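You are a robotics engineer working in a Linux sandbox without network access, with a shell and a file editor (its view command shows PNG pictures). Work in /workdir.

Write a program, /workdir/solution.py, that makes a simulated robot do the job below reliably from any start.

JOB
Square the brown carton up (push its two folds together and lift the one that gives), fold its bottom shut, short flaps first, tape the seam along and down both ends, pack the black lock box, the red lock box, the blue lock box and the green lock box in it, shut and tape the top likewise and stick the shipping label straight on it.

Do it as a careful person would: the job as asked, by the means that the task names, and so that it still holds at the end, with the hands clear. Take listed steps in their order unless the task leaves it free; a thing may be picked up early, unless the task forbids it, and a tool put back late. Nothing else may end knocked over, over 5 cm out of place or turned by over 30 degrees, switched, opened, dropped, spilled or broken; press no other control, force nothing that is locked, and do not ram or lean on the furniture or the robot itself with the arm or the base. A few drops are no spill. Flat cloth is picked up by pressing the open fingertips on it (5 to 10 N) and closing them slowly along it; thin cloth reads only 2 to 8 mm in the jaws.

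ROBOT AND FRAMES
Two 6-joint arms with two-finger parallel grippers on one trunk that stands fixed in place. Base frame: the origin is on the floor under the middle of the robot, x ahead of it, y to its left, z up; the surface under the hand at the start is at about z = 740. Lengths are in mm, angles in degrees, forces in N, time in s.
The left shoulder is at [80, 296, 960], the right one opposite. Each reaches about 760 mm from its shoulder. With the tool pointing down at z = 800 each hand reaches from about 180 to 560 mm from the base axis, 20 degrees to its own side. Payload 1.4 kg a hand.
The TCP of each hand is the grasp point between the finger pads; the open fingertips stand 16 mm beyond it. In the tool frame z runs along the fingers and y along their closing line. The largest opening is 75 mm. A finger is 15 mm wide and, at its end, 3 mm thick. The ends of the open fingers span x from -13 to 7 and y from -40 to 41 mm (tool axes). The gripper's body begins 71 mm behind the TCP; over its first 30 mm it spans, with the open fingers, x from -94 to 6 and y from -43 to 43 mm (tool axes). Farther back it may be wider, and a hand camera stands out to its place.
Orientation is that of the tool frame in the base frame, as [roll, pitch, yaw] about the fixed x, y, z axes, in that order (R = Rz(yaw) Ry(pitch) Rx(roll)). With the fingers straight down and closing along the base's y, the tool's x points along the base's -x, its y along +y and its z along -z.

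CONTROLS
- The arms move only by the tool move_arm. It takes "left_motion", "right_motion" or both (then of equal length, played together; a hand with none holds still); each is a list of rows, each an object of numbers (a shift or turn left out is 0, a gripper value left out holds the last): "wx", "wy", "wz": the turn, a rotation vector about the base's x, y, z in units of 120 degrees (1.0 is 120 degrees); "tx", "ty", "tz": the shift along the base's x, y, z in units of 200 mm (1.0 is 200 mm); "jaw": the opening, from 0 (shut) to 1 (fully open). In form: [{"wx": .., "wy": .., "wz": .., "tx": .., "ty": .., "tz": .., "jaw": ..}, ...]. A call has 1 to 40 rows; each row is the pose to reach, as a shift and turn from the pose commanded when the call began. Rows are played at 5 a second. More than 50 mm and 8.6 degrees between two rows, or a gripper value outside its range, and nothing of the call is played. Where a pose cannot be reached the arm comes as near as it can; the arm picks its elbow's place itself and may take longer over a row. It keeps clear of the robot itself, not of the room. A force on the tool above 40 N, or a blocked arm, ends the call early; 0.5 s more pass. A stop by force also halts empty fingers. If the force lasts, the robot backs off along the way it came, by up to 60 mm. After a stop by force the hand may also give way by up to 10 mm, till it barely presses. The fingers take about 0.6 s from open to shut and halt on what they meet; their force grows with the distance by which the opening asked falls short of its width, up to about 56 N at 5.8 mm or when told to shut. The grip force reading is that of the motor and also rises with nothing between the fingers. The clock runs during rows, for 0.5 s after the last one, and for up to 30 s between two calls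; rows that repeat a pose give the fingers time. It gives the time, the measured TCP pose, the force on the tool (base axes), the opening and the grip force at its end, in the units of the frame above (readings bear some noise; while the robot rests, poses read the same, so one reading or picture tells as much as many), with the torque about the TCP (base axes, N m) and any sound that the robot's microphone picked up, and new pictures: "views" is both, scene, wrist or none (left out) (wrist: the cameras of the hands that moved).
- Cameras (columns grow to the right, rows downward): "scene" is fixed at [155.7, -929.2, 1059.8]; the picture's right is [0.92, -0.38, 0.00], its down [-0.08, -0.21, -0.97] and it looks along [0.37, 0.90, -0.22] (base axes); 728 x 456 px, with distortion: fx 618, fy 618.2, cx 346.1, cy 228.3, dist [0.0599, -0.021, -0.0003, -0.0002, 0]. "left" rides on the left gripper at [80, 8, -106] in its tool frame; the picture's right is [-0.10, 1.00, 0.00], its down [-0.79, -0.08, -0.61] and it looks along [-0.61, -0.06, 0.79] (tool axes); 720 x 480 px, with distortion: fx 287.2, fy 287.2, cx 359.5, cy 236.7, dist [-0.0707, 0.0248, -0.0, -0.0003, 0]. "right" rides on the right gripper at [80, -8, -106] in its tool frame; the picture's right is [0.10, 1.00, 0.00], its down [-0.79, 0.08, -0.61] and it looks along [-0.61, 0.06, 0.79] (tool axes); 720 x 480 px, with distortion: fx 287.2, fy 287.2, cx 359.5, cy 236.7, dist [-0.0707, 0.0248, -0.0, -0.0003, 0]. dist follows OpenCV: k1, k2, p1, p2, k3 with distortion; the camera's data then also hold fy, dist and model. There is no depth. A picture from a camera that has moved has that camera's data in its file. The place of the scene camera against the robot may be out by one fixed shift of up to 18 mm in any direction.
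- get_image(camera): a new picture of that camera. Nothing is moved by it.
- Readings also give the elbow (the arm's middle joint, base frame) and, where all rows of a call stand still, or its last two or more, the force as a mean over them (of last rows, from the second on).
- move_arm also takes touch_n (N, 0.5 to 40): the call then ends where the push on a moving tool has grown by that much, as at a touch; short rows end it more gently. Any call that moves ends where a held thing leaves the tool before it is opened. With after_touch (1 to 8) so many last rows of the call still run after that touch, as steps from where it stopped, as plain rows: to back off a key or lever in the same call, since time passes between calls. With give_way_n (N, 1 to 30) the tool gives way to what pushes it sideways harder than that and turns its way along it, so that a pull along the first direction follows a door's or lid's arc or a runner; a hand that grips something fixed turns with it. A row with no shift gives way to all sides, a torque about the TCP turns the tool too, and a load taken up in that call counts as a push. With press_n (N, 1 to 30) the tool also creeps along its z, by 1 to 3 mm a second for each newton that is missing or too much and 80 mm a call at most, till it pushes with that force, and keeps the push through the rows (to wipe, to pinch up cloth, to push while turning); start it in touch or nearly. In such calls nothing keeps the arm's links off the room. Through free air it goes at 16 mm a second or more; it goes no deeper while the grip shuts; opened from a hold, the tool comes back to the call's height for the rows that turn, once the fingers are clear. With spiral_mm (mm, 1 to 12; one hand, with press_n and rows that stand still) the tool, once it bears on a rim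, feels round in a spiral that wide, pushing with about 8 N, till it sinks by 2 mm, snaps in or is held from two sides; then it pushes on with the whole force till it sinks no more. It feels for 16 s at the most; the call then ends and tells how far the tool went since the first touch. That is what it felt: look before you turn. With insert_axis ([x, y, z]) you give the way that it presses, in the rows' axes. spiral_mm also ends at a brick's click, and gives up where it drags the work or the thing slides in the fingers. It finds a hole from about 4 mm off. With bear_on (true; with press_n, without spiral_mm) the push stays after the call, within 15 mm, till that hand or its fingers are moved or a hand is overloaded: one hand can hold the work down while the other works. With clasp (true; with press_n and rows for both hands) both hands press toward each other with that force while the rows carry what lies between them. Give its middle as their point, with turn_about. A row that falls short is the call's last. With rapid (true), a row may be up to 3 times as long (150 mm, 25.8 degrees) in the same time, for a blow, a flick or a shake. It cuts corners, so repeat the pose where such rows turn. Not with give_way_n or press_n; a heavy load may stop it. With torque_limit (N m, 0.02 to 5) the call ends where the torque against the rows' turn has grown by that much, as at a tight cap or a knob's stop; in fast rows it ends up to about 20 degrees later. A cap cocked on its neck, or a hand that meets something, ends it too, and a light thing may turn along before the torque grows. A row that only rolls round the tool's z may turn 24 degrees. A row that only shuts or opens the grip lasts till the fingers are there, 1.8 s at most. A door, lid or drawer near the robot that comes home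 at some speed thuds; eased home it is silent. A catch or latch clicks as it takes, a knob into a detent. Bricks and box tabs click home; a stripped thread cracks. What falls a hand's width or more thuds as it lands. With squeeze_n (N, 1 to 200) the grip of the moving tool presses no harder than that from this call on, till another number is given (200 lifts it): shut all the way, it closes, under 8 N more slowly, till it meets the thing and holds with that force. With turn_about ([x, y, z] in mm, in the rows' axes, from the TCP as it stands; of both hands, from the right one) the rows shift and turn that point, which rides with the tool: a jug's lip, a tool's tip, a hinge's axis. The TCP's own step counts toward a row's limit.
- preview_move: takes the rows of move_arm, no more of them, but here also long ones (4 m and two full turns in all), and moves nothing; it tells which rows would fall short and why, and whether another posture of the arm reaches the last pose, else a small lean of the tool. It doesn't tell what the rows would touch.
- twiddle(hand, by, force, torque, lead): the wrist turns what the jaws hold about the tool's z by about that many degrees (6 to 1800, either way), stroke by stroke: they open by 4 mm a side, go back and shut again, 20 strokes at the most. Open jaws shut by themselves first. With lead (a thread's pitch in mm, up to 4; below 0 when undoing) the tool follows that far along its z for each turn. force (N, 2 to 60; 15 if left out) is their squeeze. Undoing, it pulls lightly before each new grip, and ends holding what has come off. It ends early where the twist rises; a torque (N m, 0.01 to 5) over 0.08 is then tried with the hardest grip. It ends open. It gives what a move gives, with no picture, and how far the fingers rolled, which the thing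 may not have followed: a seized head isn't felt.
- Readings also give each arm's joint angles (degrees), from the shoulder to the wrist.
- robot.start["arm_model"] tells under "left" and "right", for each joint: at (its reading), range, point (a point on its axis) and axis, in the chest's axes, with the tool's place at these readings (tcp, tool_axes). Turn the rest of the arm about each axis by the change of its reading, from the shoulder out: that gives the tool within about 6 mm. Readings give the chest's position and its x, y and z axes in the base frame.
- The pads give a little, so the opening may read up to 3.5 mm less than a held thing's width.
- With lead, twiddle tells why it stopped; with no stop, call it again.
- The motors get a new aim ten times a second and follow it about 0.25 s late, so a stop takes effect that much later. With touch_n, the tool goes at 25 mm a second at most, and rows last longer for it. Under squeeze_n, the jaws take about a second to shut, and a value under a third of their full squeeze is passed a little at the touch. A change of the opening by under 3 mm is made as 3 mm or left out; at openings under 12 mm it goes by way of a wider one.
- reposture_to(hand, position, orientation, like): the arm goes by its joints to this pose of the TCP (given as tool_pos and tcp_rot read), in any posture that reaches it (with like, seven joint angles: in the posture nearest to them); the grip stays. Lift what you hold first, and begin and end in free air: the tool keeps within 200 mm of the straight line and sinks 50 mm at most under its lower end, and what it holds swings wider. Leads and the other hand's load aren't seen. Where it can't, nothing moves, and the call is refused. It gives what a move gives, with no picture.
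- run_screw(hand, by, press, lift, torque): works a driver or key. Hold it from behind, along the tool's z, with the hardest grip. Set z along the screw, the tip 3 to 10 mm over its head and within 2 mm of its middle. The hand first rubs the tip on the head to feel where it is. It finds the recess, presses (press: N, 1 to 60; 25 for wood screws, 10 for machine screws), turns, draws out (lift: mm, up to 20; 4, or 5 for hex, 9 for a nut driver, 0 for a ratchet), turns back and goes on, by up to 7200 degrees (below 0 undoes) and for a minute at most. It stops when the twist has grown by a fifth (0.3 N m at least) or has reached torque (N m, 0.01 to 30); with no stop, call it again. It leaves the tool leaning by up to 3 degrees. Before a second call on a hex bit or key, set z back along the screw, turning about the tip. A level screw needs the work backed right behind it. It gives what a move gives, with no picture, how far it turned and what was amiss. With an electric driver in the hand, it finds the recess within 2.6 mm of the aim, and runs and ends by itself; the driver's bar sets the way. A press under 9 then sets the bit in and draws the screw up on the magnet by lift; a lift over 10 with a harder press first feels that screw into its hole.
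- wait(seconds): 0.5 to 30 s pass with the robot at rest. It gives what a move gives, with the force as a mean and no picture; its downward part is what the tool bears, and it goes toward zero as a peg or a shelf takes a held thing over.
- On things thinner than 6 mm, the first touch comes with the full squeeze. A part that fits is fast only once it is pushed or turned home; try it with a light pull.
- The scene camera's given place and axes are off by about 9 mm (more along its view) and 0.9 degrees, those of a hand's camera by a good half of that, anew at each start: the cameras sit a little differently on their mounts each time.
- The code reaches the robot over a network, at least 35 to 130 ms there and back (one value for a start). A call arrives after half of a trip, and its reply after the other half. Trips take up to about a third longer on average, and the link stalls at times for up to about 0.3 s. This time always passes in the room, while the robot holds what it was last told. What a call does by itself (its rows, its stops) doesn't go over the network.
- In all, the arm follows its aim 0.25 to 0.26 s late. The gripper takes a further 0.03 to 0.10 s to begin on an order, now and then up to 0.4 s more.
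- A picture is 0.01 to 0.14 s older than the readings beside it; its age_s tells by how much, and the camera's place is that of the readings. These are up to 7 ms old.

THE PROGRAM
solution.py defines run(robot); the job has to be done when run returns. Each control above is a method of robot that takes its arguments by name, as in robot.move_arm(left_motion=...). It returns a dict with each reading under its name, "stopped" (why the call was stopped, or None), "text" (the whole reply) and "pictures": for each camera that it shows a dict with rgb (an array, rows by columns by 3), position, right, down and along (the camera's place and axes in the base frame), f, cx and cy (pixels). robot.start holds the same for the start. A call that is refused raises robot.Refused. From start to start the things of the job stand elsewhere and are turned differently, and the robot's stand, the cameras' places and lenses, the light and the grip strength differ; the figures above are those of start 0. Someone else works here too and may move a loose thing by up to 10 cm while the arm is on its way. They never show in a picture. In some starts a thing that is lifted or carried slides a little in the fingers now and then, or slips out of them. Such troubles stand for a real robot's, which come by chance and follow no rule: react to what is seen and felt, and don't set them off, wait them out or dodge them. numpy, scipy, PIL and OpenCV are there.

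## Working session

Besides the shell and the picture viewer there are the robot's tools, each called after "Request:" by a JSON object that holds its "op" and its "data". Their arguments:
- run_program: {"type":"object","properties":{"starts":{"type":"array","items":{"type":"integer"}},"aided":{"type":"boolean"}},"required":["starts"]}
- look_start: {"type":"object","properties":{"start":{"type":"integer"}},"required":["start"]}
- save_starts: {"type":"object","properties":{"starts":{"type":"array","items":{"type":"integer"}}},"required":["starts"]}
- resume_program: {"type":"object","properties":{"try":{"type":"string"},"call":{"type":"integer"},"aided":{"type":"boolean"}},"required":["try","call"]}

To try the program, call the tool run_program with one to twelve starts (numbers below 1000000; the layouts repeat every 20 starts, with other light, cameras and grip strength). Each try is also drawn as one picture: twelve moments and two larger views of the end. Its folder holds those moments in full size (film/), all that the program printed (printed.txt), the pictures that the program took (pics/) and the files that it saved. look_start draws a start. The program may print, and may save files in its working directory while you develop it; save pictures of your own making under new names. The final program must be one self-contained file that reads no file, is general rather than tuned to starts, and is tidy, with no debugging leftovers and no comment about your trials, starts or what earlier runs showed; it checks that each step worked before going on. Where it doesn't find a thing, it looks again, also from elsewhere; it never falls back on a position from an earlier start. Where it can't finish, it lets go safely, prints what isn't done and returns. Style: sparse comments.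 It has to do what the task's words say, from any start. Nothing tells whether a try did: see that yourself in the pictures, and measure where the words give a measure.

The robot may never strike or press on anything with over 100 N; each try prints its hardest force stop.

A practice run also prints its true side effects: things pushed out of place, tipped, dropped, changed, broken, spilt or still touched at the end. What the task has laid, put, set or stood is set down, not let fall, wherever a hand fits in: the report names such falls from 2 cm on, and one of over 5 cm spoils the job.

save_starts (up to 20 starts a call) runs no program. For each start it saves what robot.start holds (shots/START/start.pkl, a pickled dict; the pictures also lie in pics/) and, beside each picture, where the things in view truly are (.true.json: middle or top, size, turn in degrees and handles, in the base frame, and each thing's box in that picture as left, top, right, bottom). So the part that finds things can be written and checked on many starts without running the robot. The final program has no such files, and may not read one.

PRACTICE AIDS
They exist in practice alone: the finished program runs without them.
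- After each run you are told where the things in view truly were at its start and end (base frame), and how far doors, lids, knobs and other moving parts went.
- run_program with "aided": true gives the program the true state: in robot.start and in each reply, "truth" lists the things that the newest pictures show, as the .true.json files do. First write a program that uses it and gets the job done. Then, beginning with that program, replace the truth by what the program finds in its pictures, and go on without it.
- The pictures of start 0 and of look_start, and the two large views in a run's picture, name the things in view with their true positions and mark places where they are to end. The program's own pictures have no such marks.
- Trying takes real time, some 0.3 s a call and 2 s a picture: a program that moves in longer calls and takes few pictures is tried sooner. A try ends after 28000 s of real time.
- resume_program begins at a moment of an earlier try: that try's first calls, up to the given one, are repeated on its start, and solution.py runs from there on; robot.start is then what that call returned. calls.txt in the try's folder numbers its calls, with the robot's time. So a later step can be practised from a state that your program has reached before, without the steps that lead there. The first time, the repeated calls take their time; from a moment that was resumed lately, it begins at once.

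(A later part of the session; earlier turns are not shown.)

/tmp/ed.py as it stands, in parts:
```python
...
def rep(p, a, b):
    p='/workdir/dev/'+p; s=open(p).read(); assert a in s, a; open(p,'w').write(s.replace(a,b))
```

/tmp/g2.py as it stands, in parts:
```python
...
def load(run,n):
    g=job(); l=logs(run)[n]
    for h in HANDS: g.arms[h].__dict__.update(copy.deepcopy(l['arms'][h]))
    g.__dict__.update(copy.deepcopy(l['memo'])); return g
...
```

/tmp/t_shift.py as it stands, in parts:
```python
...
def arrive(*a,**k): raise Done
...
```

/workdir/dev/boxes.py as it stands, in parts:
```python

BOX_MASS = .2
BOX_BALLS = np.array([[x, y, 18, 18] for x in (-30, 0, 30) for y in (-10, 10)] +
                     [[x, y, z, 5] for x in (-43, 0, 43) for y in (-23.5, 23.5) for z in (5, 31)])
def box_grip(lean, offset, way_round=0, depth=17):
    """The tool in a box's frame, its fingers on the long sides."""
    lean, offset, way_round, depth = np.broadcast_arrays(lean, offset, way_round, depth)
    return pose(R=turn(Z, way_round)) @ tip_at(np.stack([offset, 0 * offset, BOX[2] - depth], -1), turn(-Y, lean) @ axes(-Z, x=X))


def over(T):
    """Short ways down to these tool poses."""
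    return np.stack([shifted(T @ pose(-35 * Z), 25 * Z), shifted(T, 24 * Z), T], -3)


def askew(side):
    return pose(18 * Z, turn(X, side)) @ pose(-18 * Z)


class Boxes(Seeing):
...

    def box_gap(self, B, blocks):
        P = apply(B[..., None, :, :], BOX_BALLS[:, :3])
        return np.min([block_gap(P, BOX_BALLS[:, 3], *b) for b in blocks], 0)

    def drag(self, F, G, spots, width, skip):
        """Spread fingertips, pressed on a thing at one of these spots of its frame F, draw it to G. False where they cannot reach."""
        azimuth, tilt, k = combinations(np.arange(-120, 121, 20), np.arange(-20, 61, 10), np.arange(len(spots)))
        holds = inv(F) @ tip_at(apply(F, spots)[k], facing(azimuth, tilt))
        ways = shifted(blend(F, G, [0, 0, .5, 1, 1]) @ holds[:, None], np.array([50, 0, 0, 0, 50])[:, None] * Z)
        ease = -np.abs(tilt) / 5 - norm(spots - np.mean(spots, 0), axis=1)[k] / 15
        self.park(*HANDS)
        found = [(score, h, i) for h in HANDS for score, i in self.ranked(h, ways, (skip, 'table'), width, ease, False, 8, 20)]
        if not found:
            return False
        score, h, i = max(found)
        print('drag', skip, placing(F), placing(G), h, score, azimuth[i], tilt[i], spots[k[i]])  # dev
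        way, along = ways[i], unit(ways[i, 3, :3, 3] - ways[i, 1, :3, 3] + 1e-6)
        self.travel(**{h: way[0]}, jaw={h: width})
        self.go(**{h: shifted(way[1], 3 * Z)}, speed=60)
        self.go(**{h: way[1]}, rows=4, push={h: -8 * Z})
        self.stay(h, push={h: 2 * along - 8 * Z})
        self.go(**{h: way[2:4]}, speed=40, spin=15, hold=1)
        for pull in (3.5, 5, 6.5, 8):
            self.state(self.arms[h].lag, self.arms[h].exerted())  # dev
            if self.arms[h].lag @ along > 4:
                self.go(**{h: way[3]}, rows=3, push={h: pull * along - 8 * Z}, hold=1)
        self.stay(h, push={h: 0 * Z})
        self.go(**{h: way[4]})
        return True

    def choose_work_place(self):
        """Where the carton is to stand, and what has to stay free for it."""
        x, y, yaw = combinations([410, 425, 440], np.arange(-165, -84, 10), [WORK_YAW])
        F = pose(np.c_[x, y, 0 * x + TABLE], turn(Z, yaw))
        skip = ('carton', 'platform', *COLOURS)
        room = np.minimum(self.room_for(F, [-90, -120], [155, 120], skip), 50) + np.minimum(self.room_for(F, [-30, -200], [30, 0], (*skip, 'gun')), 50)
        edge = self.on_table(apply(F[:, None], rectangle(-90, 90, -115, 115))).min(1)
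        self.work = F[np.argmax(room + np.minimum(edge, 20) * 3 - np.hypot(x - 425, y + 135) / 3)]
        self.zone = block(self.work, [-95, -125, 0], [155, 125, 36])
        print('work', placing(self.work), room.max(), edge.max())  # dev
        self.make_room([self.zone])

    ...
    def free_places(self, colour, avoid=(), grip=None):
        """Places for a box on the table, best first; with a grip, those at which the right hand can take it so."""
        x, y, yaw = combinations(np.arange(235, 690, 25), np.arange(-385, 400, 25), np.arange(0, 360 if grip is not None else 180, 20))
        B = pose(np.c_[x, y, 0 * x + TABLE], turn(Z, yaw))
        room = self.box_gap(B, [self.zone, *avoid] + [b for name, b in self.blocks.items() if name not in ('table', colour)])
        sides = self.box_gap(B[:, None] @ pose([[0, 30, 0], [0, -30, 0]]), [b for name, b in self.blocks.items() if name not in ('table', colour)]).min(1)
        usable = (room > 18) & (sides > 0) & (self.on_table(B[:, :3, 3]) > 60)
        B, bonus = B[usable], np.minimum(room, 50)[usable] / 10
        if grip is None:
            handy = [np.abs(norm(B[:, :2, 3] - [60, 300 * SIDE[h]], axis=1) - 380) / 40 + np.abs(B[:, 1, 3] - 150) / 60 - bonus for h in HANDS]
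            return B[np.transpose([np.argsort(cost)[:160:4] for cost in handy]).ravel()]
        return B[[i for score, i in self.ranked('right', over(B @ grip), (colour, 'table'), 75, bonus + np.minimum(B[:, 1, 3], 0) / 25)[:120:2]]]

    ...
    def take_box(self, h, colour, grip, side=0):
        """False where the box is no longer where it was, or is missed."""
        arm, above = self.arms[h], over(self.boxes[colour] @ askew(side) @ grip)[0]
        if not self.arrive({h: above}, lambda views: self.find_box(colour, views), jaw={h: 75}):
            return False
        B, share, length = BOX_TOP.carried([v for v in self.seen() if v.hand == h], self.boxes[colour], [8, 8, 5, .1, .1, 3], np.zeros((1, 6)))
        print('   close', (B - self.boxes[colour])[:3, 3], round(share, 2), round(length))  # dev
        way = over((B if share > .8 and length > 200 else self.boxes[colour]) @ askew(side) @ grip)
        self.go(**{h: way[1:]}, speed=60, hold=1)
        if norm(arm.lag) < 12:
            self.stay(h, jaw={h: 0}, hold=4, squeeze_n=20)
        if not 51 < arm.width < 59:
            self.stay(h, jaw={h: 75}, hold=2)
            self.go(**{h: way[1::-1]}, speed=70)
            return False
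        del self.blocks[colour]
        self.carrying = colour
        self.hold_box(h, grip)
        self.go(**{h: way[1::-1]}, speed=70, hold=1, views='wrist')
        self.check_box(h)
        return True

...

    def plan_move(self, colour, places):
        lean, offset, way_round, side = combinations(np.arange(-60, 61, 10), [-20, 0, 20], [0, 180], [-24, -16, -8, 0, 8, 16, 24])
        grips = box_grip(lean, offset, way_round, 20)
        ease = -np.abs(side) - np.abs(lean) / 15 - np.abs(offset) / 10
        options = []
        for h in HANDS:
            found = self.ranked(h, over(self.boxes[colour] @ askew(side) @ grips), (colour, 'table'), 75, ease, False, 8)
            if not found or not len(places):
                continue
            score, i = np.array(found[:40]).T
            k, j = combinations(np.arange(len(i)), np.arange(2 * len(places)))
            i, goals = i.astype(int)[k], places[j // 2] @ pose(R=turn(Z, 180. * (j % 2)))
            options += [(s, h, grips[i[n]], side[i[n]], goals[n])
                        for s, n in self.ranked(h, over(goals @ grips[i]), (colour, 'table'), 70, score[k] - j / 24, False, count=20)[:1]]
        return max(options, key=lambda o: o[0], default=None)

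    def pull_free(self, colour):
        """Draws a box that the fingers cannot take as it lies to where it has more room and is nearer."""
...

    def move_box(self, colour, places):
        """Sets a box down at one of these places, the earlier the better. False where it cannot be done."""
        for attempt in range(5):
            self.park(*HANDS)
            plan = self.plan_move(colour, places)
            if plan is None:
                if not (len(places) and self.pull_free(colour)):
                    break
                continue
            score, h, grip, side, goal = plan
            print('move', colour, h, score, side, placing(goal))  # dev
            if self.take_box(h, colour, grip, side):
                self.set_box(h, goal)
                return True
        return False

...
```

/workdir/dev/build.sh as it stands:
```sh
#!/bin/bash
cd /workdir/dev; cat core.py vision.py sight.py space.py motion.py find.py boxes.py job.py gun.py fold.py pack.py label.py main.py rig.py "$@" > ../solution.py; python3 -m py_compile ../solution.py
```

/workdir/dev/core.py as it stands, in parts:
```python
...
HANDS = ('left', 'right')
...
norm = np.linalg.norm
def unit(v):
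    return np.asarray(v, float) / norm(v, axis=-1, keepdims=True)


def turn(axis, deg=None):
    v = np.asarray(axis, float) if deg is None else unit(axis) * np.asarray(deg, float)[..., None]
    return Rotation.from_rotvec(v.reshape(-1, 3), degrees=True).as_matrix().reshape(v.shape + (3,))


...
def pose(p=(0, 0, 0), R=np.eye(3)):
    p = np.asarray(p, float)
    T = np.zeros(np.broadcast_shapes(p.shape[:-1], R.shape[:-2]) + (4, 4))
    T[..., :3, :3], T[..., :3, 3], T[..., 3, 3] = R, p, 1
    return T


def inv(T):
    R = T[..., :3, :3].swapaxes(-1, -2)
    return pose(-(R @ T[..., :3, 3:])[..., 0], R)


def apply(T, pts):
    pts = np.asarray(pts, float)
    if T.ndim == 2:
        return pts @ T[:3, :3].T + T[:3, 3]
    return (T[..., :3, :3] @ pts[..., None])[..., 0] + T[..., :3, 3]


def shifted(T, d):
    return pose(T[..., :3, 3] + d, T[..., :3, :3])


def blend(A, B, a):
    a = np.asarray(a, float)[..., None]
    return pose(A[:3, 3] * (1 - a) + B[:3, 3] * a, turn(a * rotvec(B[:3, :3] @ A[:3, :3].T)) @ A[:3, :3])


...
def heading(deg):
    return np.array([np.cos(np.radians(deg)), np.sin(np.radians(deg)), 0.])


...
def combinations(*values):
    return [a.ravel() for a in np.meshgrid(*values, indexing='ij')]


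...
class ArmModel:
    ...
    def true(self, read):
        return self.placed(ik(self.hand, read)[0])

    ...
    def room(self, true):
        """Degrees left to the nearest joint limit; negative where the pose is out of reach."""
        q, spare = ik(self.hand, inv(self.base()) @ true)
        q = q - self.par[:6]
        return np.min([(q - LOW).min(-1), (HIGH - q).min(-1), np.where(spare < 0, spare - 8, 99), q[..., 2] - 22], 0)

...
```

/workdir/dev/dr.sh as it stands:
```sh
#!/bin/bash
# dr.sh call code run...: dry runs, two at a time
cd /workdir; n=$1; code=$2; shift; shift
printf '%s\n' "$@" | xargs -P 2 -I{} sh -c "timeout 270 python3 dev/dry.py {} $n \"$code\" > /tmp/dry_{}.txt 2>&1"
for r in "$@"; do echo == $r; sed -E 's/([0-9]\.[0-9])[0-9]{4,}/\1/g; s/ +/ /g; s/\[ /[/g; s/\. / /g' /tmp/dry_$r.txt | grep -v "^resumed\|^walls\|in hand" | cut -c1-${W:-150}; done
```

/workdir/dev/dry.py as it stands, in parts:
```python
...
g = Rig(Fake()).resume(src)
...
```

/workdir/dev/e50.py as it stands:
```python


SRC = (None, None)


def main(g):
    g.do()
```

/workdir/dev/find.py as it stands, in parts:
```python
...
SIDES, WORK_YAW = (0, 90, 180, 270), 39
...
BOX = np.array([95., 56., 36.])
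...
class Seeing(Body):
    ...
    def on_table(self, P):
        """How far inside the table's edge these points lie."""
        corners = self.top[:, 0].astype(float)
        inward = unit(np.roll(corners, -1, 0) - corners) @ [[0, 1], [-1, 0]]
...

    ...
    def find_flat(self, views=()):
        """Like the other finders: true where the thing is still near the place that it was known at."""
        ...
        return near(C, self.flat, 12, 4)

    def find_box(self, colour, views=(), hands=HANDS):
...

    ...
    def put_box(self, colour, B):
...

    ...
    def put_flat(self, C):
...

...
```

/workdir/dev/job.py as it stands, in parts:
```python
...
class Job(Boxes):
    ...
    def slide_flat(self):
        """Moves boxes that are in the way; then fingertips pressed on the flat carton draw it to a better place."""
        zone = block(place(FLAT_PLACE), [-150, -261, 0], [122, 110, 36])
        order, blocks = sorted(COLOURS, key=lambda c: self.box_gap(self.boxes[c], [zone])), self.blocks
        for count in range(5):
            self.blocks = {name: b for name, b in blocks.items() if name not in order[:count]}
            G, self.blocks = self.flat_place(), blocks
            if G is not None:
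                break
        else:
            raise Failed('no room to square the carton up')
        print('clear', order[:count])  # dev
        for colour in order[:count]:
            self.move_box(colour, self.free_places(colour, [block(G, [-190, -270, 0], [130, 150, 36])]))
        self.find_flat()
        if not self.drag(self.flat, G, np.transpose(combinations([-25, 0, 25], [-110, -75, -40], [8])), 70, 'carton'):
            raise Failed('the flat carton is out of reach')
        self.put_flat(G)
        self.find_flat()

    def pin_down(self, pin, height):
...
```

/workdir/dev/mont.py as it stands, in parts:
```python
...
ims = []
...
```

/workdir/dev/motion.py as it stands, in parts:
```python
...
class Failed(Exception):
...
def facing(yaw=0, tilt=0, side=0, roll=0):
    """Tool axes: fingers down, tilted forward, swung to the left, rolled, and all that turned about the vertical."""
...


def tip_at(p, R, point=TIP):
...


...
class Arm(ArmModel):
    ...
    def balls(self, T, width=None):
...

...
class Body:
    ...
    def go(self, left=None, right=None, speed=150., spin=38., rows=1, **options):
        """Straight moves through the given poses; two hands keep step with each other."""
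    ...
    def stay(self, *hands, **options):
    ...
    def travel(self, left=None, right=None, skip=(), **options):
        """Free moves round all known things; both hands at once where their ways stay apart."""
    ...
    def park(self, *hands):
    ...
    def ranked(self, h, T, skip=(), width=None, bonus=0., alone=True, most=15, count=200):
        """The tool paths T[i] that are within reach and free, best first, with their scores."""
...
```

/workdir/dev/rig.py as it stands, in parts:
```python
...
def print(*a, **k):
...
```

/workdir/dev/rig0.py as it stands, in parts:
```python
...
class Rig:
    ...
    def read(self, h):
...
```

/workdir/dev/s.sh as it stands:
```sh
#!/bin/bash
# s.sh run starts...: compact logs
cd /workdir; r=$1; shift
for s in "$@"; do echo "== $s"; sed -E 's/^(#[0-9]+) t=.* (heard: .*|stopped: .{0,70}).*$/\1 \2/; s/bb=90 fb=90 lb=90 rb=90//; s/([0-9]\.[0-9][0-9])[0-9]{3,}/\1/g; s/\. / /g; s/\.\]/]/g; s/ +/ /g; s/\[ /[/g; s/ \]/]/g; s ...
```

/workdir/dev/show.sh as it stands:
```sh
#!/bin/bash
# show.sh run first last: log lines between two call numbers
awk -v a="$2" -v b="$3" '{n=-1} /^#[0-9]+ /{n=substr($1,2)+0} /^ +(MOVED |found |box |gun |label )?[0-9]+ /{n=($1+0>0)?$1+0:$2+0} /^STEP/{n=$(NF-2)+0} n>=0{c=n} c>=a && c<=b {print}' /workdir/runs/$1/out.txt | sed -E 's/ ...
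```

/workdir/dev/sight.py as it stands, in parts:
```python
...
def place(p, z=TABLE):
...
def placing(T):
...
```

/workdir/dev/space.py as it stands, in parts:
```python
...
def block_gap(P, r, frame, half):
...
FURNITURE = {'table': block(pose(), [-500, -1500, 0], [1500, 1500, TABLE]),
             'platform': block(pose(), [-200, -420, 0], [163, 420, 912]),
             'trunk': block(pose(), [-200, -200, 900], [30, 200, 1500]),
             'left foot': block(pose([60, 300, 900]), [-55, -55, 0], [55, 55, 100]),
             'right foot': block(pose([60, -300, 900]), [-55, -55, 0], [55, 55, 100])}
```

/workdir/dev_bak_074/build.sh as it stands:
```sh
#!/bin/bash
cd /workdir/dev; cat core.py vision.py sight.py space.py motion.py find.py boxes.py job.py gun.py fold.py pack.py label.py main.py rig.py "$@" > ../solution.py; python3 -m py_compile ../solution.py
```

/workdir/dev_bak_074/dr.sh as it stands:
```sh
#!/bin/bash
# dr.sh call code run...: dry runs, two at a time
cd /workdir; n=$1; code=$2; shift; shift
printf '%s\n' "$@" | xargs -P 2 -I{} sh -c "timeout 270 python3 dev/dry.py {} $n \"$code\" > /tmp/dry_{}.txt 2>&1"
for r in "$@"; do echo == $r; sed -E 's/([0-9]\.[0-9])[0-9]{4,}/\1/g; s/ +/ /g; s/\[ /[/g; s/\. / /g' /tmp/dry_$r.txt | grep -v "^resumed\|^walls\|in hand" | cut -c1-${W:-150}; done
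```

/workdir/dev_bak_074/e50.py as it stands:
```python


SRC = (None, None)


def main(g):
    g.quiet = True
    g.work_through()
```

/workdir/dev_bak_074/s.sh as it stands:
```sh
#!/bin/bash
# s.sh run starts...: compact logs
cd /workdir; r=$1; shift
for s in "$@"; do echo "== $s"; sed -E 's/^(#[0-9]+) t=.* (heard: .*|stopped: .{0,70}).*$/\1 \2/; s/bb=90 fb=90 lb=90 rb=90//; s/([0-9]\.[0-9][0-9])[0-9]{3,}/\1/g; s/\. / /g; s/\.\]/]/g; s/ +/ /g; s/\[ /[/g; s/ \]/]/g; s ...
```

```bash
cd /workdir; T=2000 W=200 dev/s.sh 078 206 | sed -n '5,48p;169,190p'; python3 - <<'E'
import pickle,numpy as np
np.set_printoptions(precision=1,suppress=True,linewidth=200)
L=pickle.load(open('runs/078_start206/log2.pkl','rb'))
for l in L:
    if 33<=l['n']<=40 or 201<=l['n']<=209 or 228<=l['n']<=233:
        r=l['reply']; print(l['n'], r['left_tool_pos'], r['left_gripper_width'], r['left_contact_force'], np.array(r['left_joint angles']), [t['centre'] for t in r.get('truth',[]) if 'blue lock' in t['name']])
E
```

```text
work [410 -135 39] 100.0 55.68
move green left 28.625 0 [485 165 -80]
 found 19 green [526.5 57.8 16.5] [(1.0, 260)] err [-0.7 -1.3 0.1] 
 close [-0.4 -0.1 0.5] 1.0 260
 in hand green [8.4 0.7 -2.1] [0.1 -2.1 -0.1] 0.99 184
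 box 22 green 55.0 ('err', array([4.1, -0.9, 0.3]), -0.1, 1) F [-0.1 -0 1.3]
 in hand green [-9.4 2.3 3.2] [-0.8 -0.1 0.5] 0.92 157
 box 23 green 55.0 ('err', array([-0.5, 3.5, 0.2]), -0.6, 0) F [0.1 0 0.2]
 found 27 green [486 162.9 -79.6] [(0.91, 236)] err [0.7 0.2 -0] 
STEP 2 squaring the carton up 27 109.6 41
square [357.7 -82.2 -0.1] [] [(15.0, 136)] -999
square [457.7 -82.2 -0.1] [(15.575, 33)] [(15.0, 136)] 49.74
square [445.7 -82.2 -0.1] [(15.575, 33)] [(15.0, 136)] 49.74
clear []
 found 28 flat [359.3 -82.2 -0.4] [(0.97, 2030)] err None 
drag carton [359.3 -82.2 -0.4] [457.7 -82.2 -0.1] right 15.0 120 0 [0 -75 8]
 [1 0.2 -4.9] [2.6 -0.1 -10.4] K [446.1 -161.5 744.9] yaw -6.1 z [-0.99, 0.05, 0.12]
 [1 0.2 -4.9] [2.6 -0.1 -10.4] K [446.1 -161.5 744.9] yaw -6.1 z [-0.99, 0.05, 0.12]
 [1 0.2 -4.9] [2.6 -0.1 -10.4] K [446.1 -161.5 744.9] yaw -6.1 z [-0.99, 0.05, 0.12]
 [1 0.2 -4.9] [2.6 -0.1 -10.4] K [446.1 -161.5 744.9] yaw -6.1 z [-0.99, 0.05, 0.12]
 MOVED 37 flat [96 0 0] -2 0
 found 37 flat [452.4 -83.1 -2] [(0.94, 1996)] err [-1.9 -1.6 0.5] 
square [452.4 -83.1 -2] [(15.575, 33)] [(15.0, 136)] 49.74
move blue left 9.16 16 [535 290 160]
 found 39 blue [634.7 -76.8 175.8] [(1.0, 260)] err [-2.5 -1.7 0.4] 
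 close [0.8 -0.2 -0.4] 1.0 260
move blue left 9.16 16 [535 290 160]
 found 45 blue [636.1 -78.1 176] [(1.0, 260)] err [-2.1 -1 -0.4] 
 close [0.9 -0.2 -0.4] 1.0 260
move blue left 9.16 16 [535 290 160]
 found 51 blue [636.6 -78.3 176.1] [(1.0, 260)] err [-2.6 -1.2 -0.3] 
 close [0.9 -0.2 -0.4] 1.0 260
move blue left 9.16 16 [535 290 160]
 found 57 blue [639.2 -80.4 175.9] [(1.0, 260)] err [-2.1 -1.3 0.4] 
 close [0.3 -0.1 -0.1] 1.0 260
move blue left 8.02 16 [535 290 160]
 found 63 blue [640.5 -82.2 176.2] [(1.0, 260)] err [-2.8 -1.2 -0.2] 
 close [1 -0.2 -0.4] 1.0 260
 found 68 flat [456.3 -83.1 -2.9] [(0.93, 1291)] err [2.1 -1.6 -0.4] 
pin 4.5 4.0 2.4 [-115.4 40.2 6.4]
 K [452.5 -127.3 806.2] yaw -6.4 z [-0.99, 0.11, -0.01] rw=55
walls [461.3 -78.3 -4.8 1.3 -1.2 -1.4 -9.1 -2.2] 0.90 1782.39 91.9
 found 84 carton [459.2 -78.2 818.2] -4.3 shear 1.9 [-1 -2 -2 -1] [(0.96, 3287)] err [-0.6 -0.2 -0.6 0.3]
 K [456.6 -78.5 818.8] yaw -5.1 z [-1.0, 0.09, 0.0] rw=92
STEP 5 turning it over 200 504.1 72
drag blue [640.5 -82.2 176.2] [580.5 -62.2 146.2] left 4.09 -40 50 [0 0 36]
 [27.2 -12.1 26.9] [-0.8 0.5 -5.9] K [409.7 -123.6 861.3] yaw 41.7 bb=90 rb=90 rw=89
 [27.2 -12.1 26.9] [-0.8 0.5 -5.9] K [409.7 -123.6 861.3] yaw 41.7 bb=90 rb=90 rw=89
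 [27.2 -12.1 26.9] [-0.8 0.5 -5.9] K [409.7 -123.6 861.3] yaw 41.7 bb=90 rb=90 rw=89
 [27.2 -12.1 26.9] [-0.8 0.5 -5.9] K [409.7 -123.6 861.3] yaw 41.7 bb=90 rb=90 rw=89
 found 209 blue [644.6 -81.6 178.7] [(0.92, 478)] err [0.3 0.4 2.3] 
drag blue [644.6 -81.6 178.7] [584.6 -61.6 148.7] left 3.66 -20 50 [20 0 36]
 [10.8 -9.3 27.4] [-5 3.7 -1.8] K [409.7 -123.6 861.3] yaw 41.7 bb=90 rb=90 rw=89
 [10.8 -9.3 27.4] [-5 3.7 -1.8] K [409.7 -123.6 861.3] yaw 41.7 bb=90 rb=90 rw=89
 [10.8 -9.3 27.4] [-5 3.7 -1.8] K [409.7 -123.6 861.3] yaw 41.7 bb=90 rb=90 rw=89
 [10.8 -9.3 27.4] [-5 3.7 -1.8] K [409.7 -123.6 861.3] yaw 41.7 bb=90 rb=90 rw=89
 found 218 blue [645.1 -81.6 179.1] [(0.94, 487)] err [0.8 0.4 2.6] 
drag blue [645.1 -81.6 179.1] [585.1 -61.6 149.1] left 3.66 -20 50 [20 0 36]
 [11.9 -9.6 27.3] [-4.6 3.4 -2] K [409.7 -123.6 861.3] yaw 41.7 bb=90 rb=90 rw=89
 [11.9 -9.6 27.3] [-4.6 3.4 -2] K [409.7 -123.6 861.3] yaw 41.7 bb=90 rb=90 rw=89
 [11.9 -9.6 27.3] [-4.6 3.4 -2] K [409.7 -123.6 861.3] yaw 41.7 bb=90 rb=90 rw=89
 [11.9 -9.6 27.3] [-4.6 3.4 -2] K [409.7 -123.6 861.3] yaw 41.7 bb=90 rb=90 rw=89
 found 227 blue [645.6 -81.8 178.8] [(0.94, 489)] err [1.3 0.3 2.3] 
drag blue [645.6 -81.8 178.8] [585.6 -61.8 148.8] left 3.66 -20 50 [20 0 36]
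#233 stopped: stopped in row 6 (left hand): the force on the tool passed its limit a
Trouble with turning it over: stopped in row 6 (left hand): the force on the tool passed its limit at 65 N (the readings are from after the stop); the commanded pose is now the measured one
33 [239.7, 334.5, 990.4] 75.0 [3.3, -0.9, 1.4] [-10.1 -23.8   0.  120.2  68.9  88.4  -9.3] [[634.0, -77.0, 758.0]]
34 [239.6, 334.5, 990.3] 75.0 [2.8, -0.6, 1.3] [-10.1 -23.8   0.  120.2  68.9  88.4  -9.3] [[634.0, -77.0, 758.0]]
35 [239.6, 334.5, 990.3] 75.0 [2.9, -0.9, 1.5] [-10.1 -23.8   0.  120.2  68.9  88.4  -9.3] [[634.0, -77.0, 758.0]]
36 [239.5, 334.5, 990.2] 75.0 [3.1, -1.0, 2.1] [-10.1 -23.8   0.  120.2  68.9  88.4  -9.3] [[634.0, -77.0, 758.0]]
37 [286.3, 21.8, 968.6] 75.0 [-1.2, 2.9, -1.5] [ 51.2  -5.5   0.  118.1  29.   91.3   2.7] [[634.0, -77.0, 758.0]]
38 [241.4, 335.1, 991.2] 75.0 [3.2, -1.8, 2.0] [-10.2 -23.7   0.  119.9  68.6  88.3  -9.4] [[634.0, -77.0, 758.0]]
39 [579.5, -68.6, 828.3] 75.0 [-6.6, 5.0, 1.2] [35.5 61.2  0.  55.8 19.5 98.9 34.5] [[634.0, -77.0, 758.0]]
40 [601.4, -77.6, 778.6] 75.0 [0.7, -1.4, 1.5] [35.  73.8  0.  42.3 20.5 98.8 34.5] [[634.0, -77.0, 758.0]]
201 [241.1, 335.6, 991.4] 35.8 [5.1, -0.4, 3.6] [-10.4 -23.8   0.  120.   68.7  88.3  -9.6] [[641.0, -84.0, 758.0]]
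202 [628.4, -79.4, 847.2] 35.8 [-15.8, 9.4, 1.4] [32.7 71.6  0.  35.1 21.6 84.8 -3.8] [[641.0, -84.0, 758.0]]
203 [626.5, -80.1, 800.0] 35.8 [10.0, -5.2, 0.3] [32.7 74.5  0.  39.9 14.2 84.3 -3.8] [[641.0, -84.0, 758.0]]
204 [624.7, -80.3, 792.7] 35.8 [-0.9, 0.4, 8.1] [32.7 74.8  0.  41.  13.1 84.1 -3.5] [[641.0, -84.0, 758.0]]
205 [622.2, -82.0, 791.8] 35.8 [7.9, -4.8, 10.5] [33.  74.8  0.  41.  13.4 84.  -3.5] [[641.0, -84.0, 758.0]]
206 [543.9, -39.5, 759.0] 35.6 [-5.4, 2.0, 6.8] [ 28.6  64.6   0.   63.8  16.5  59.4 -29.1] [[641.0, -84.0, 758.0]]
207 [559.2, -45.3, 772.1] 35.8 [-6.5, 3.6, -1.4] [ 28.3  64.5   0.   62.9  13.5  59.  -29.1] [[641.0, -84.0, 758.0]]
208 [572.4, -52.1, 833.6] 35.8 [-7.1, 2.5, -2.8] [ 28.3  60.4   0.   57.6  19.9  59.  -29.2] [[641.0, -84.0, 758.0]]
209 [482.2, -5.8, 957.1] 35.8 [-1.6, 0.9, -1.7] [35.9 40.6  0.  56.7 53.5 90.4  1.8] [[641.0, -84.0, 758.0]]
228 [240.8, 334.9, 992.6] 35.8 [3.8, 0.9, 3.0] [-10.  -24.1   0.  119.9  68.8  88.5  -9.4] [[641.0, -84.0, 758.0]]
229 [609.9, -83.8, 849.0] 35.8 [4.1, -3.6, 0.3] [ 37.3  66.9   0.   43.6  18.9 103.   12.2] [[641.0, -84.0, 758.0]]
230 [608.6, -83.5, 800.5] 35.8 [4.0, -2.5, 0.7] [ 37.4  70.6   0.   47.4  11.9 103.1  12.5] [[641.0, -84.0, 758.0]]
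231 [606.8, -82.8, 792.9] 35.8 [-3.7, 2.9, 10.0] [ 37.5  71.    0.   48.   11.4 103.1  12.4] [[641.0, -84.0, 758.0]]
232 [605.7, -81.3, 791.9] 35.8 [0.1, 1.0, 10.3] [ 37.4  71.    0.   47.8  12.  103.1  12.4] [[641.0, -84.0, 758.0]]
233 [572.2, -56.0, 765.2] 35.8 [0.3, -0.1, -0.2] [35.5 63.6  0.  67.   3.4 94.   4.6] [[641.0, -84.0, 758.0]]
```

```bash
cd /workdir; grep -l "drag \(black\|red\|blue\|green\)" runs/*/out.txt; python3 - <<'E'
import pickle,numpy as np
np.set_printoptions(precision=1,suppress=True,linewidth=200)
L=pickle.load(open('runs/078_start206/log2.pkl','rb'))
for l in L:
    if 39<=l['n']<=50:
        r=l['reply']; print(l['n'], r['left_tool_pos'], r['left_tcp_rot'], r['left_gripper_width'], r['left_finger_force'], r['left_contact_force'], [(t['centre'],t['yaw'],t['tilt']) for t in r.get('truth',[]) if 'blue lock' in t['name']])
E
python3 dev/mont.py v/m.png 2 0.8 runs/078_start206/c039_left.png runs/078_start206/c045_left.png
```

```text
runs/078_start206/out.txt
39 [579.5, -68.6, 828.3] [-157.5, 39.0, -169.3] 75.0 0.0 [-6.6, 5.0, 1.2] [([634.0, -77.0, 758.0], 175.0, 0)]
40 [601.4, -77.6, 778.6] [-157.4, 39.0, -168.9] 75.0 0.1 [0.7, -1.4, 1.5] [([634.0, -77.0, 758.0], 175.0, 0)]
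41 [602.1, -78.0, 774.9] [-157.3, 39.2, -168.7] 60.8 15.8 [-0.1, -0.5, 0.9] [([635.0, -79.0, 758.0], 176.0, 1)]
42 [602.1, -77.9, 774.8] [-157.3, 39.2, -168.7] 74.8 0.1 [1.6, -1.7, 1.6] [([635.0, -79.0, 758.0], 176.0, 0)]
43 [578.9, -64.9, 816.6] [-158.8, 38.0, -169.9] 74.8 0.0 [12.0, -8.2, -1.9] [([635.0, -79.0, 758.0], 176.0, 0)]
44 [241.7, 334.9, 992.6] [179.0, 15.2, -179.4] 74.8 0.1 [3.5, 0.5, 1.9] [([635.0, -79.0, 758.0], 176.0, 0)]
45 [577.2, -69.2, 829.3] [-157.5, 38.6, -169.3] 74.8 0.0 [-6.9, 5.5, 1.6] [([635.0, -79.0, 758.0], 176.0, 0)]
46 [601.8, -80.0, 778.5] [-157.6, 38.8, -168.8] 74.8 0.1 [-2.3, 1.5, 1.5] [([635.0, -79.0, 758.0], 176.0, 0)]
47 [602.6, -78.3, 773.7] [-157.6, 38.9, -168.8] 61.2 16.1 [1.6, -1.7, 1.3] [([636.0, -79.0, 758.0], 176.0, 1)]
48 [602.6, -78.2, 773.7] [-157.6, 38.9, -168.8] 75.0 0.0 [1.6, -2.0, 2.1] [([636.0, -79.0, 758.0], 176.0, 0)]
49 [579.9, -66.1, 815.9] [-158.8, 38.1, -169.8] 75.0 0.1 [10.5, -6.8, -1.1] [([636.0, -79.0, 758.0], 176.0, 0)]
50 [241.0, 335.6, 992.2] [179.1, 15.3, -179.7] 75.0 0.1 [4.0, -1.6, 3.9] [([636.0, -79.0, 758.0], 176.0, 0)]
```

View /workdir/v/m.png

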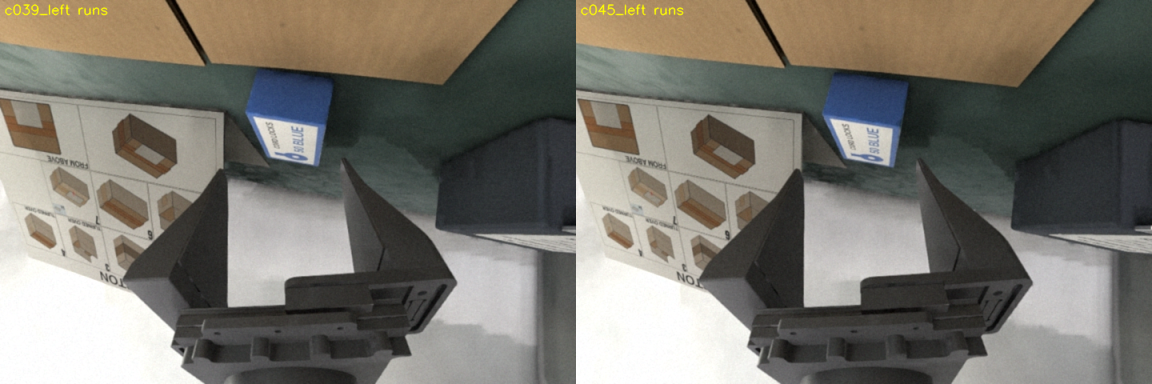

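```bash
cd /workdir; dev/show.sh 078_start184 160 200 | head -60; echo ======; dev/show.sh 078_start142 212 232 | head -50
```

```text
 found 161 carton [438.7 -111.3 818.2] 41.8 shear 0.7 [-0 -0 -3 -2] [(0.96, 2417)] err [-1.4 0.7 -0.3 -0.3]
 K [439.1 -110.9 818.5] yaw 42.1 z [0.74, 0.67, -0.0] rw=89
stand left (-1.6, 0, -45, 90, -20)
 aside right 162 [240 -330 990]
 TIGHT left 163 26 -9.0
 stays [-0.7 -2.1 0] 0.95 1228
 found 164 carton [438.7 -111.3 818.2] 41.8 shear 0.7 [-0 -0 -3 -2] [(0.95, 1228)] err [-1.5 0.5 -0.3 -0.5]
 K [439.2 -110.7 818.5] yaw 42.2 z [0.74, 0.67, -0.0] rw=89
 MOVED 167 brown carton [23 26 -104] -3 88
 3.0 K [410 -137.9 787.3] yaw 39.3 rw=89
 found 172 carton [412.8 -140.3 787.5] 40.4 shear -0.3 [-2 -3 -1 -1] [(0.82, 2643)] err [1.8 -1.3 0.2 0.9]
 K [410 -137.8 787.3] yaw 39.4 lb=90
STEP 6 packing the boxes 172 451.2 78
 found 174 black lock box [288.4 160.8 128.9] [(1.0, 260)] err [-0.1 0.2 -0.2] 
 close [-0.1 -0 0.9] 1.0 260
 in hand black [-0.3 -0.9 -1.7] [0.6 2.3 -0.3] 1.0 200
 box 177 black 55.0 ('err', array([1.3, -1.8, 1.4]), -0.3, 1) F [0.2 -0.7 0.2]
slot black 15.1 [3.7 7.5 22.3 -6 54 4 90 0] [-21.2 -0 20] [-0 -16 0]
 stays [2.5 -0.5 -0.9] 0.81 704
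 found 178 carton [412.8 -140.3 787.5] 40.4 shear -0.3 [-2 -3 -1 -1] [(0.81, 704)] err [1.8 -1.1 0.3 0.9]
 K [410 -138 787.2] yaw 39.4 rw=89
 in hand black [-1.7 -0.4 -1.9] [0.3 2.5 -0.3] 1.0 195
 box 178 black 55.0 ('err', array([-0.3, -1.9, 2.2]), -0.1, 15) F [-0.1 -0 -0.5]
 box 180 black 55.0 ('err', array([-0.6, -0.1, 1.5]), 0.2, 5) F [-0.2 0 -1.6]
draw 0.33 [4, 8, 10, 90]
 stays [1.7 0.3 -0.4] 0.87 1318
 found 184 carton [412.8 -140.3 787.5] 40.4 shear -0.3 [-2 -3 -1 -1] [(0.87, 1318)] err [1.8 -1.3 0.2 0.9]
 K [410 -137.8 787.3] yaw 39.4 lb=90
 MOVED 186 black lock box [-36 -30 0] 0 0
 drawn [-20.6 67.4 -19.2] [-0.4 -0.8 1] K [404.3 -141.4 787.4] yaw 41.1 rb=90
 found 188 carton [405.6 -144.1 787.5] 41.0 shear 0.1 [-2 -2 -0 -1] [(0.86, 3518)] err [0.3 -1.3 0.3 -0.1]
 K [404.3 -141.6 787.2] yaw 40.9 rw=89
 inside 189 black [(1.0, 145)]
 packed black [-46.4 51.8 -0.3] true (array([-46.7, 52 , -1]), 765.0, 0)
unseen []
move red left 30.0 0 [285 115 140]
 found 191 red lock box [255.9 289.7 72.6] [(0.89, 232), (0.89, 232)] err [0.6 0.2 -0.5] 
 close [-0 -0.1 -0.4] 0.88 230
#192 | l [252.9 289.7 789.9] err [-3 0.1 34.3] F [13.3 8.7 -52.4] w 75.0 left hand out of reach, approached as far as the arm can: row 3 (row 3: the arm would meet the robot's body; short by 4.0 mm and 0.0 degrees)
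Trouble with packing the boxes: an arm fell short of its aim
TROUBLE at 192
 inspect 198 [(0.86, 3462), (0.86, 3450), (0.73, 2762), (0.46, 2083)] (array([405.1, -142.5, 41.2, -0.4, -1.7, -2.3, -1.3, -1]), 0.86, 3462.98, False, 2)
 K [404.3 -141.6 787.2] yaw 40.9 rw=89
STEP 6 packing the boxes 199 528.4 92
move red left 29.95 0 [285 115 -40]
 found 200 red lock box [255.8 288 72.6] [(1.0, 260)] err [0.5 -1.5 -0.5] 
 close [0.1 0.1 -0.3] 1.0 260
 in hand red [2.2 -1 2.4] [0.2 -1.8 0.4] 1.0 205
======
 found 212 carton [420.8 -142.3 787.5] 40.9 shear 0.6 [-2 -0 -0 -1] [(0.82, 713)] err [0 -0.3 0.3 0.1]
 K [420.3 -141.7 787.2] yaw 40.7 rw=89
 in hand red [-1.4 -0.1 1.4] [0 2.7 -0.1] 1.0 145
 box 212 red 55.1 ('err', array([0.8, -1.5, -2.8]), -0.3, 15) F [0 0.3 -0.8]
 box 214 red 55.1 ('err', array([-0.1, -2.4, -1.9]), -0.1, 5) F [0.7 -0.6 -2.2]
draw 1.10 [8, 8, -10, -90]
 stays [-3.7 -1.3 -0.1] 0.86 1280
 found 218 carton [420.8 -142.3 787.5] 40.9 shear 0.6 [-2 -0 -0 -1] [(0.86, 1280)] err [0 -0.3 0.2 0]
 K [420.3 -141.7 787.3] yaw 40.8 rw=89
 MOVED 220 red lock box [-32 -29 0] -1 0
 drawn [-17.4 -62.9 -17.3] [-0.5 -0.8 -0.2] K [417.9 -146 787.4] yaw 39.2 rw=89
 found 222 carton [418.6 -147.4 787.5] 38.8 shear 0.6 [-2 0 -0 -1] [(0.88, 3148)] err [0.1 -1.2 0.2 -0.4]
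 K [418.1 -145.9 787.3] yaw 39.2 lb=90
 inside 223 black [(0.96, 130)]
 inside 223 red [(1.0, 130)]
 packed black [-46.5 54.4 -0.5] true (array([-46.8, 54.9, -1.2]), 765.0, 0)
 packed red [-46.5 -51.4 0.8] true (array([-45.9, -51.6, 0.8]), 765.0, 0)
unseen []
move blue right 27.125 0 [310 140 -40]
 found 225 blue lock box [623.1 -21.8 156.9] [(1.0, 260)] err [-1.2 0.3 -0.2] 
 close [0.8 -0.2 -0.5] 1.0 260
Trouble with packing the boxes: the right hand cannot reach [613 -17 788]
TROUBLE at 225
 inspect 231 [(0.87, 3145), (0.87, 3145), (0.67, 2616), (0.43, 1786)] (array([418.2, -147.1, 38.7, 0.8, -1.8, 0.2, 0 , -1]), 0.87, 3146.43, False, 2)
 K [418.1 -146 787.2] yaw 39.1 rw=89
STEP 6 packing the boxes 232 601.7 102
move blue left 27.04 0 [385 115 160]
```

```bash
cd /workdir; dev/build.sh e50.py; cat > /tmp/t1.py <<'E'
import pickle
L=pickle.load(open('/workdir/runs/078_start184/log2.pkl','rb'))
l=[l for l in L if l['n']==192][0]; r=l['reply']
print({k:v for k,v in r.items() if 'left' in k})
T=pose(r['left_tool_pos'], Rotation.from_euler('xyz', r['left_tcp_rot'], degrees=True).as_matrix())
P,rr=g.left.balls(T,75)
for name in FURNITURE:
    gaps=[block_gap(P[i:i+1],rr[i:i+1],*FURNITURE[name]) for i in range(4,len(P))]
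    i=int(np.argmin(gaps))+4; print(name,i,len(P),round(min(gaps),1),P[i],apply(inv(T),P[i]))
print(g.gaps('left', g.left.true(T), ('red','table'), 75).round())
E
N=3000 W=400 dev/dr.sh 191 "exec(open('/tmp/t1.py').read())" 078_start184; grep -h "out of reach" runs/0[5-7]*/out.txt | sed -E 's/.*(left|right) hand out/\1/' | cut -c1-160 | sort | uniq -c | sort -rn | head -20
```

```text
== 078_start184
{'left_tool_pos': [254.5, 288.4, 809.6], 'left_tcp_rot': [178.3, -0.8, 71.6], 'left_contact_force': [0.7, -0.2, 2.2], 'left_torque': [-0.02, 0.14, 0.04], 'left_gripper_width': 75.0, 'left_finger_force': 0.1, 'left_joint angles': [17.2, -4.6, 0.0, 152.0, 30.9, 90.8, -91.3], 'left_elbow': [59.1, 300.1, 1222.9], 'left hand out of reach, approached as far as the arm can': "row 3 (row 3: the arm would 
table 17 97 52.4 [216.2 297.1 794.4] [-4 -39.5 14 ]
platform 63 97 3.0 [178 220.3 862.9] [-88 -49.5 -56 ]
trunk 4 97 89.1 [135 276.9 1215 ] [-43 -97.7 -409.1]
left foot 63 97 65.1 [178 220.3 862.9] [-88 -49.5 -56 ]
right foot 62 97 450.8 [271.8 189.1 865.8] [-88 49.5 -56 ]
[6 98 67 455 98 266 264 125 55 433 222 222 222 221 218 291 291 441 439 545 657 539 277 99 445.]
 end 509.0 1
      2 left of reach, approached as far as the arm can: row 13 (row 13: the arm would meet the robot's body; short by 8.0 mm and 1.0 degrees)
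      1 right of reach, approached as far as the arm can: row 9 (row 9: the arm would meet the other arm; short by 7.0 mm and 1.0 degrees) heard: rip
      1 right of reach, approached as far as the arm can: row 6 (row 6: the arm would meet the other arm; short by 6.0 mm and 1.0 degrees)
      1 right of reach, approached as far as the arm can: row 4 (row 4: the arm would meet the other arm; short by 5.0 mm and 2.0 degrees)
      1 right of reach, approached as far as the arm can: row 26 (row 26: the arm would meet the other arm; short by 5.0 mm and 1.0 degrees)
      1 right of reach, approached as far as the arm can: row 22 (row 22: the arm would meet the other arm; short by 9.0 mm and 3.0 degrees)
      1 right of reach, approached as far as the arm can: row 22 (row 22: the arm would meet the other arm; short by 18.0 mm and 5.0 degrees)
      1 right of reach, approached as far as the arm can: row 21 (row 21: the arm would meet the other arm; short by 9.0 mm and 3.0 degrees)
      1 right of reach, approached as far as the arm can: row 1 (row 1: the arm would meet the other arm; short by 10.0 mm and 2.0 degrees)
      1 left of reach, approached as far as the arm can: row 3 (row 3: the arm would meet the robot's body; short by 4.0 mm and 0.0 degrees)
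```

```bash
cd /workdir/dev; cp boxes.py /tmp/boxes_old.py; cp job.py /tmp/job_old.py; cat ed.py; cat > /tmp/e.py <<'E'
from ed import *
import re
s=open('boxes.py').read()
a=s.index('    def drag(self'); b=s.index('    def choose_work_place')
s=s[:a]+s[b:]
a=s.index('    def plan_move(self'); b=s.index('    def move_box(')
s=s[:a]+'''    def holds(self, h, colour, B, count=200):
        """The grips by which a hand can take a box that lies at B, best first."""
        ease = -np.abs(ASKEW) - np.abs(LEAN) / 15 - np.abs(OFFSET) / 10
        return self.ranked(h, over(B @ askew(ASKEW) @ BOX_GRIPS), (colour, 'table'), 75, ease, False, 8, count)

    def plan_move(self, colour, places):
        options = []
        for h in HANDS:
            found = self.holds(h, colour, self.boxes[colour])
            if not found or not len(places):
                continue
            score, i = np.array(found[:40]).T
            k, j = combinations(np.arange(len(i)), np.arange(2 * len(places)))
            i, goals = i.astype(int)[k], places[j // 2] @ pose(R=turn(Z, 180. * (j % 2)))
            options += [(s, h, BOX_GRIPS[i[n]], ASKEW[i[n]], goals[n])
                        for s, n in self.ranked(h, over(goals @ BOX_GRIPS[i]), (colour, 'table'), 70, score[k] - j / 24, False, count=20)[:1]]
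        return max(options, key=lambda o: o[0], default=None)

    def nudge(self, colour):
        """Pushes a box that the fingers cannot take as it lies to where they can. False where no push does that."""
        B, options = self.boxes[colour], []
        azimuth, tilt = combinations(np.arange(-120, 121, 20), np.arange(-20, 61, 10))
        for side, share, length in zip(*combinations(SIDES, [-.7, 0, .7], [25, 50])):
            out, t = heading(side), np.linspace(0, length, 5)
            touch = (out + share * heading(side + 90)) * BOX / 2
            swing = np.degrees(t * np.cross(out, touch)[2] / (BOX_GYRATION ** 2 + touch @ touch))
            path = B @ pose(touch - t[:, None] * out, turn(Z, swing)) @ pose(-touch)
            gaps = self.box_gap(path, self.besides(colour))
            if gaps.min() < min(gaps[0], 5) - 1 or self.on_table(path[-1, :3, 3]) < 60:
                continue
            held = max([score for h in HANDS for score, i in self.holds(h, colour, path[-1], 1)], default=None)
            tips = touch + np.outer([20, 20, 4 - length, 16 - length, 16 - length], out) + np.outer([65, 18, 18, 18, 65], Z)
            ways = tip_at(apply(B, tips), facing(azimuth, tilt)[:, None])
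            for h in HANDS if held is not None else ():
                free = block_gap(*self.arms[h].balls(ways[:, :2], 0), *self.blocks[colour]).min(1) > 2
                options += [(held + score, h, ways[free][i], path[-1], B[:3, :3] @ out)
                            for score, i in self.ranked(h, ways[free], (colour,), 0, -np.abs(tilt[free]) / 10, False, 8, 1)[:1]]
        if not options:
            return False
        score, h, way, goal, out = max(options, key=lambda o: o[0])
        print('nudge', colour, placing(B), placing(goal), h, score, len(options))  # dev
        if self.arrive({h: way[0]}, lambda views: self.find_box(colour, views), jaw={h: 0}):
            self.go(**{h: way[1]}, speed=60)
            self.go(**{h: way[2]}, speed=30, push={h: -out}, hold=1)
            self.go(**{h: way[3:]}, speed=60, push={h: 0 * Z})
            self.put_box(colour, goal)
            self.find_box(colour)
        return True

'''+s[b:]
s=s.replace("if not (len(places) and self.pull_free(colour)):","if not (len(places) and self.nudge(colour)):")
s=s.replace("BOX_MASS = .2\n","BOX_MASS, BOX_GYRATION = .2, 29.\n")
s=s.replace('''def over(T):''','''LEAN, OFFSET, WAY_ROUND, ASKEW = combinations(np.arange(-60, 61, 10), [-20, 0, 20], [0, 180], np.arange(-24, 25, 8))
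BOX_GRIPS = box_grip(LEAN, OFFSET, WAY_ROUND, 20)


def over(T):''')
s=s.replace('''    def box_gap(self, B, blocks):''','''    def besides(self, colour):
        return [b for name, b in self.blocks.items() if name not in ('table', colour)]

    def box_gap(self, B, blocks):''')
s=s.replace("[self.zone, *avoid] + [b for name, b in self.blocks.items() if name not in ('table', colour)])","[self.zone, *avoid, *self.besides(colour)])")
s=s.replace("[0, -30, 0]]), [b for name, b in self.blocks.items() if name not in ('table', colour)]).min(1)","[0, -30, 0]]), self.besides(colour)).min(1)")
s=s.replace("""        self.go(**{h: way[1:]}, speed=60, hold=1)
        if norm(arm.lag) < 12:""","""        if arm.room(way).min() < 1:
            return False
        self.go(**{h: way[1:]}, speed=60, hold=1)
        if norm(arm.lag) < 12:""")
s=s.replace("if not 51 < arm.width < 59:","if not 51 < arm.width < 59 + abs(side) / 2.5:")
open('boxes.py','w').write(s)

rep('job.py','''        if not self.drag(self.flat, G, np.transpose(combinations([-25, 0, 25], [-110, -75, -40], [8])), 70, 'carton'):
            raise Failed('the flat carton is out of reach')
        self.put_flat(G)
        self.find_flat()
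''','''        self.drag_flat(G)
        self.put_flat(G)
        self.find_flat()

    def drag_flat(self, G):
        """Spread fingertips, pressed on the flat carton, draw it to G."""
        C = self.flat
        azimuth, tilt, x, y = combinations(np.arange(-120, 121, 20), np.arange(-20, 61, 10), [-25, 0, 25], [-110, -75, -40])
        holds = inv(C) @ tip_at(apply(C, np.c_[x, y, 0 * x + 8]), facing(azimuth, tilt))
        ways = shifted(blend(C, G, [0, 0, .5, 1, 1]) @ holds[:, None], np.outer([50, 0, 0, 0, 50], Z))
        ease = -np.abs(tilt) / 5 - np.hypot(x, y + 75) / 15
        self.park(*HANDS)
        found = [(score, h, i) for h in HANDS for score, i in self.ranked(h, ways, ('carton', 'table'), 70, ease, False, 8, 20)]
        if not found:
            raise Failed('the flat carton is out of reach')
        score, h, i = max(found)
        print('drag', placing(C), placing(G), h, score, azimuth[i], tilt[i], x[i], y[i])  # dev
        way, along = ways[i], unit(ways[i, 3, :3, 3] - ways[i, 1, :3, 3] + 1e-6)
        self.travel(**{h: way[0]}, jaw={h: 70})
        self.go(**{h: shifted(way[1], 3 * Z)}, speed=60)
        self.go(**{h: way[1]}, rows=4, push={h: -8 * Z})
        self.stay(h, push={h: 2 * along - 8 * Z})
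        self.go(**{h: way[2:4]}, speed=40, spin=15, hold=1)
        for pull in (3.5, 5, 6.5, 8):
            if self.arms[h].lag @ along > 4:
                self.go(**{h: way[3]}, rows=3, push={h: pull * along - 8 * Z}, hold=1)
        self.stay(h, push={h: 0 * Z})
        self.go(**{h: way[4]})
''')
rep('job.py','"""Moves boxes that are in the way; then fingertips pressed on the flat carton draw it to a better place."""','"""Moves the boxes that are in the way, then the flat carton to a better place."""')
E
PYTHONPATH=. python3 /tmp/e.py; ./build.sh e50.py; grep -n "drag\|pull_free" *.py | grep -v "^e[0-9]\|_old" | cut -c1-120; cd ..; N=1500 dev/dr.sh 200 "g.nudge('blue'); print(g.plan_move('blue', g.free_places('blue'))[:2])" 078_start206;  N=2500 dev/dr.sh 17 "g.do(1,4)" 078_start206 078_start184
```

```text
def sub(p, a, b, new):
    p='/workdir/dev/'+p; s=open(p).read(); i=s.index(a); j=s.index(b, i) if b else len(s)
    open(p,'w').write(s[:i]+new+s[j:])
def rep(p, a, b):
    p='/workdir/dev/'+p; s=open(p).read(); assert a in s, a; open(p,'w').write(s.replace(a,b))
job.py:60:        self.drag_flat(G)
job.py:64:    def drag_flat(self, G):
job.py:76:        print('drag', placing(C), placing(G), h, score, azimuth[i], tilt[i], x[i], y[i])  # dev
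== 078_start206
nudge blue [640.5 -82.2 176.2] [643.8 -32.3 176.2] right 21.6 10
(11.1, 'left')
 end 518.3 7
== 078_start206
STEP 1 making room 17 82.7 1
work [410 -135 39.] 100.0 55.6
move green left 28.625 0 [485 165 -80.]
 close [0 0 0.] 1 1000
STEP 2 squaring the carton up 27 103.9 2
square [357.7 -82.2 -0.1] [] [(15.0, 136)] -999
square [457.7 -82.2 -0.1] [(15.575, 33)] [(15.0, 136)] 49.7
square [445.7 -82.2 -0.1] [(15.575, 33)] [(15.0, 136)] 49.7
clear []
drag [357.7 -82.2 -0.1] [457.7 -82.2 -0.1] right 15.0 120 0 0 -75
square [457.7 -82.2 -0.1] [(15.575, 33)] [(15.0, 136)] 49.7
move blue left 8.1 16 [535 315 160.]
 close [0 0 0.] 1 1000
pin 4.5 4.0 3.2 [-108.3 38.1 7.2]
STEP 3 standing it on end 73 247.7 11
stand left (7.4, 0, -45, 90, -20)
DONE 83 268.9
 end 268.9 14
== 078_start184
STEP 1 making room 17 81.6 1
work [410 -135 39.] 100.0 106.7
STEP 2 squaring the carton up 17 81.6 1
square [308.5 -85.8 -5 ] [] [(9.1, 96)] -999
square [455.5 -65.8 5 ] [(15.575, 33)] [(12.75, 139)] 48.325
square [443.5 -65.8 5 ] [(15.575, 33)] [(11.5, 114)] 47.0
clear []
drag [308.5 -85.8 -5 ] [455.5 -65.8 5 ] right 15.0 120 0 0 -75
square [455.5 -65.8 5 ] [(15.575, 33)] [(12.75, 139)] 48.325
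pin 4.5 3.6 3.2 [-108.4 38.6 6.7]
STEP 3 standing it on end 53 207.0 6
stand left (6.7, 25, -30, 90, -20)
DONE 63 227.4
 end 227.4 9
```

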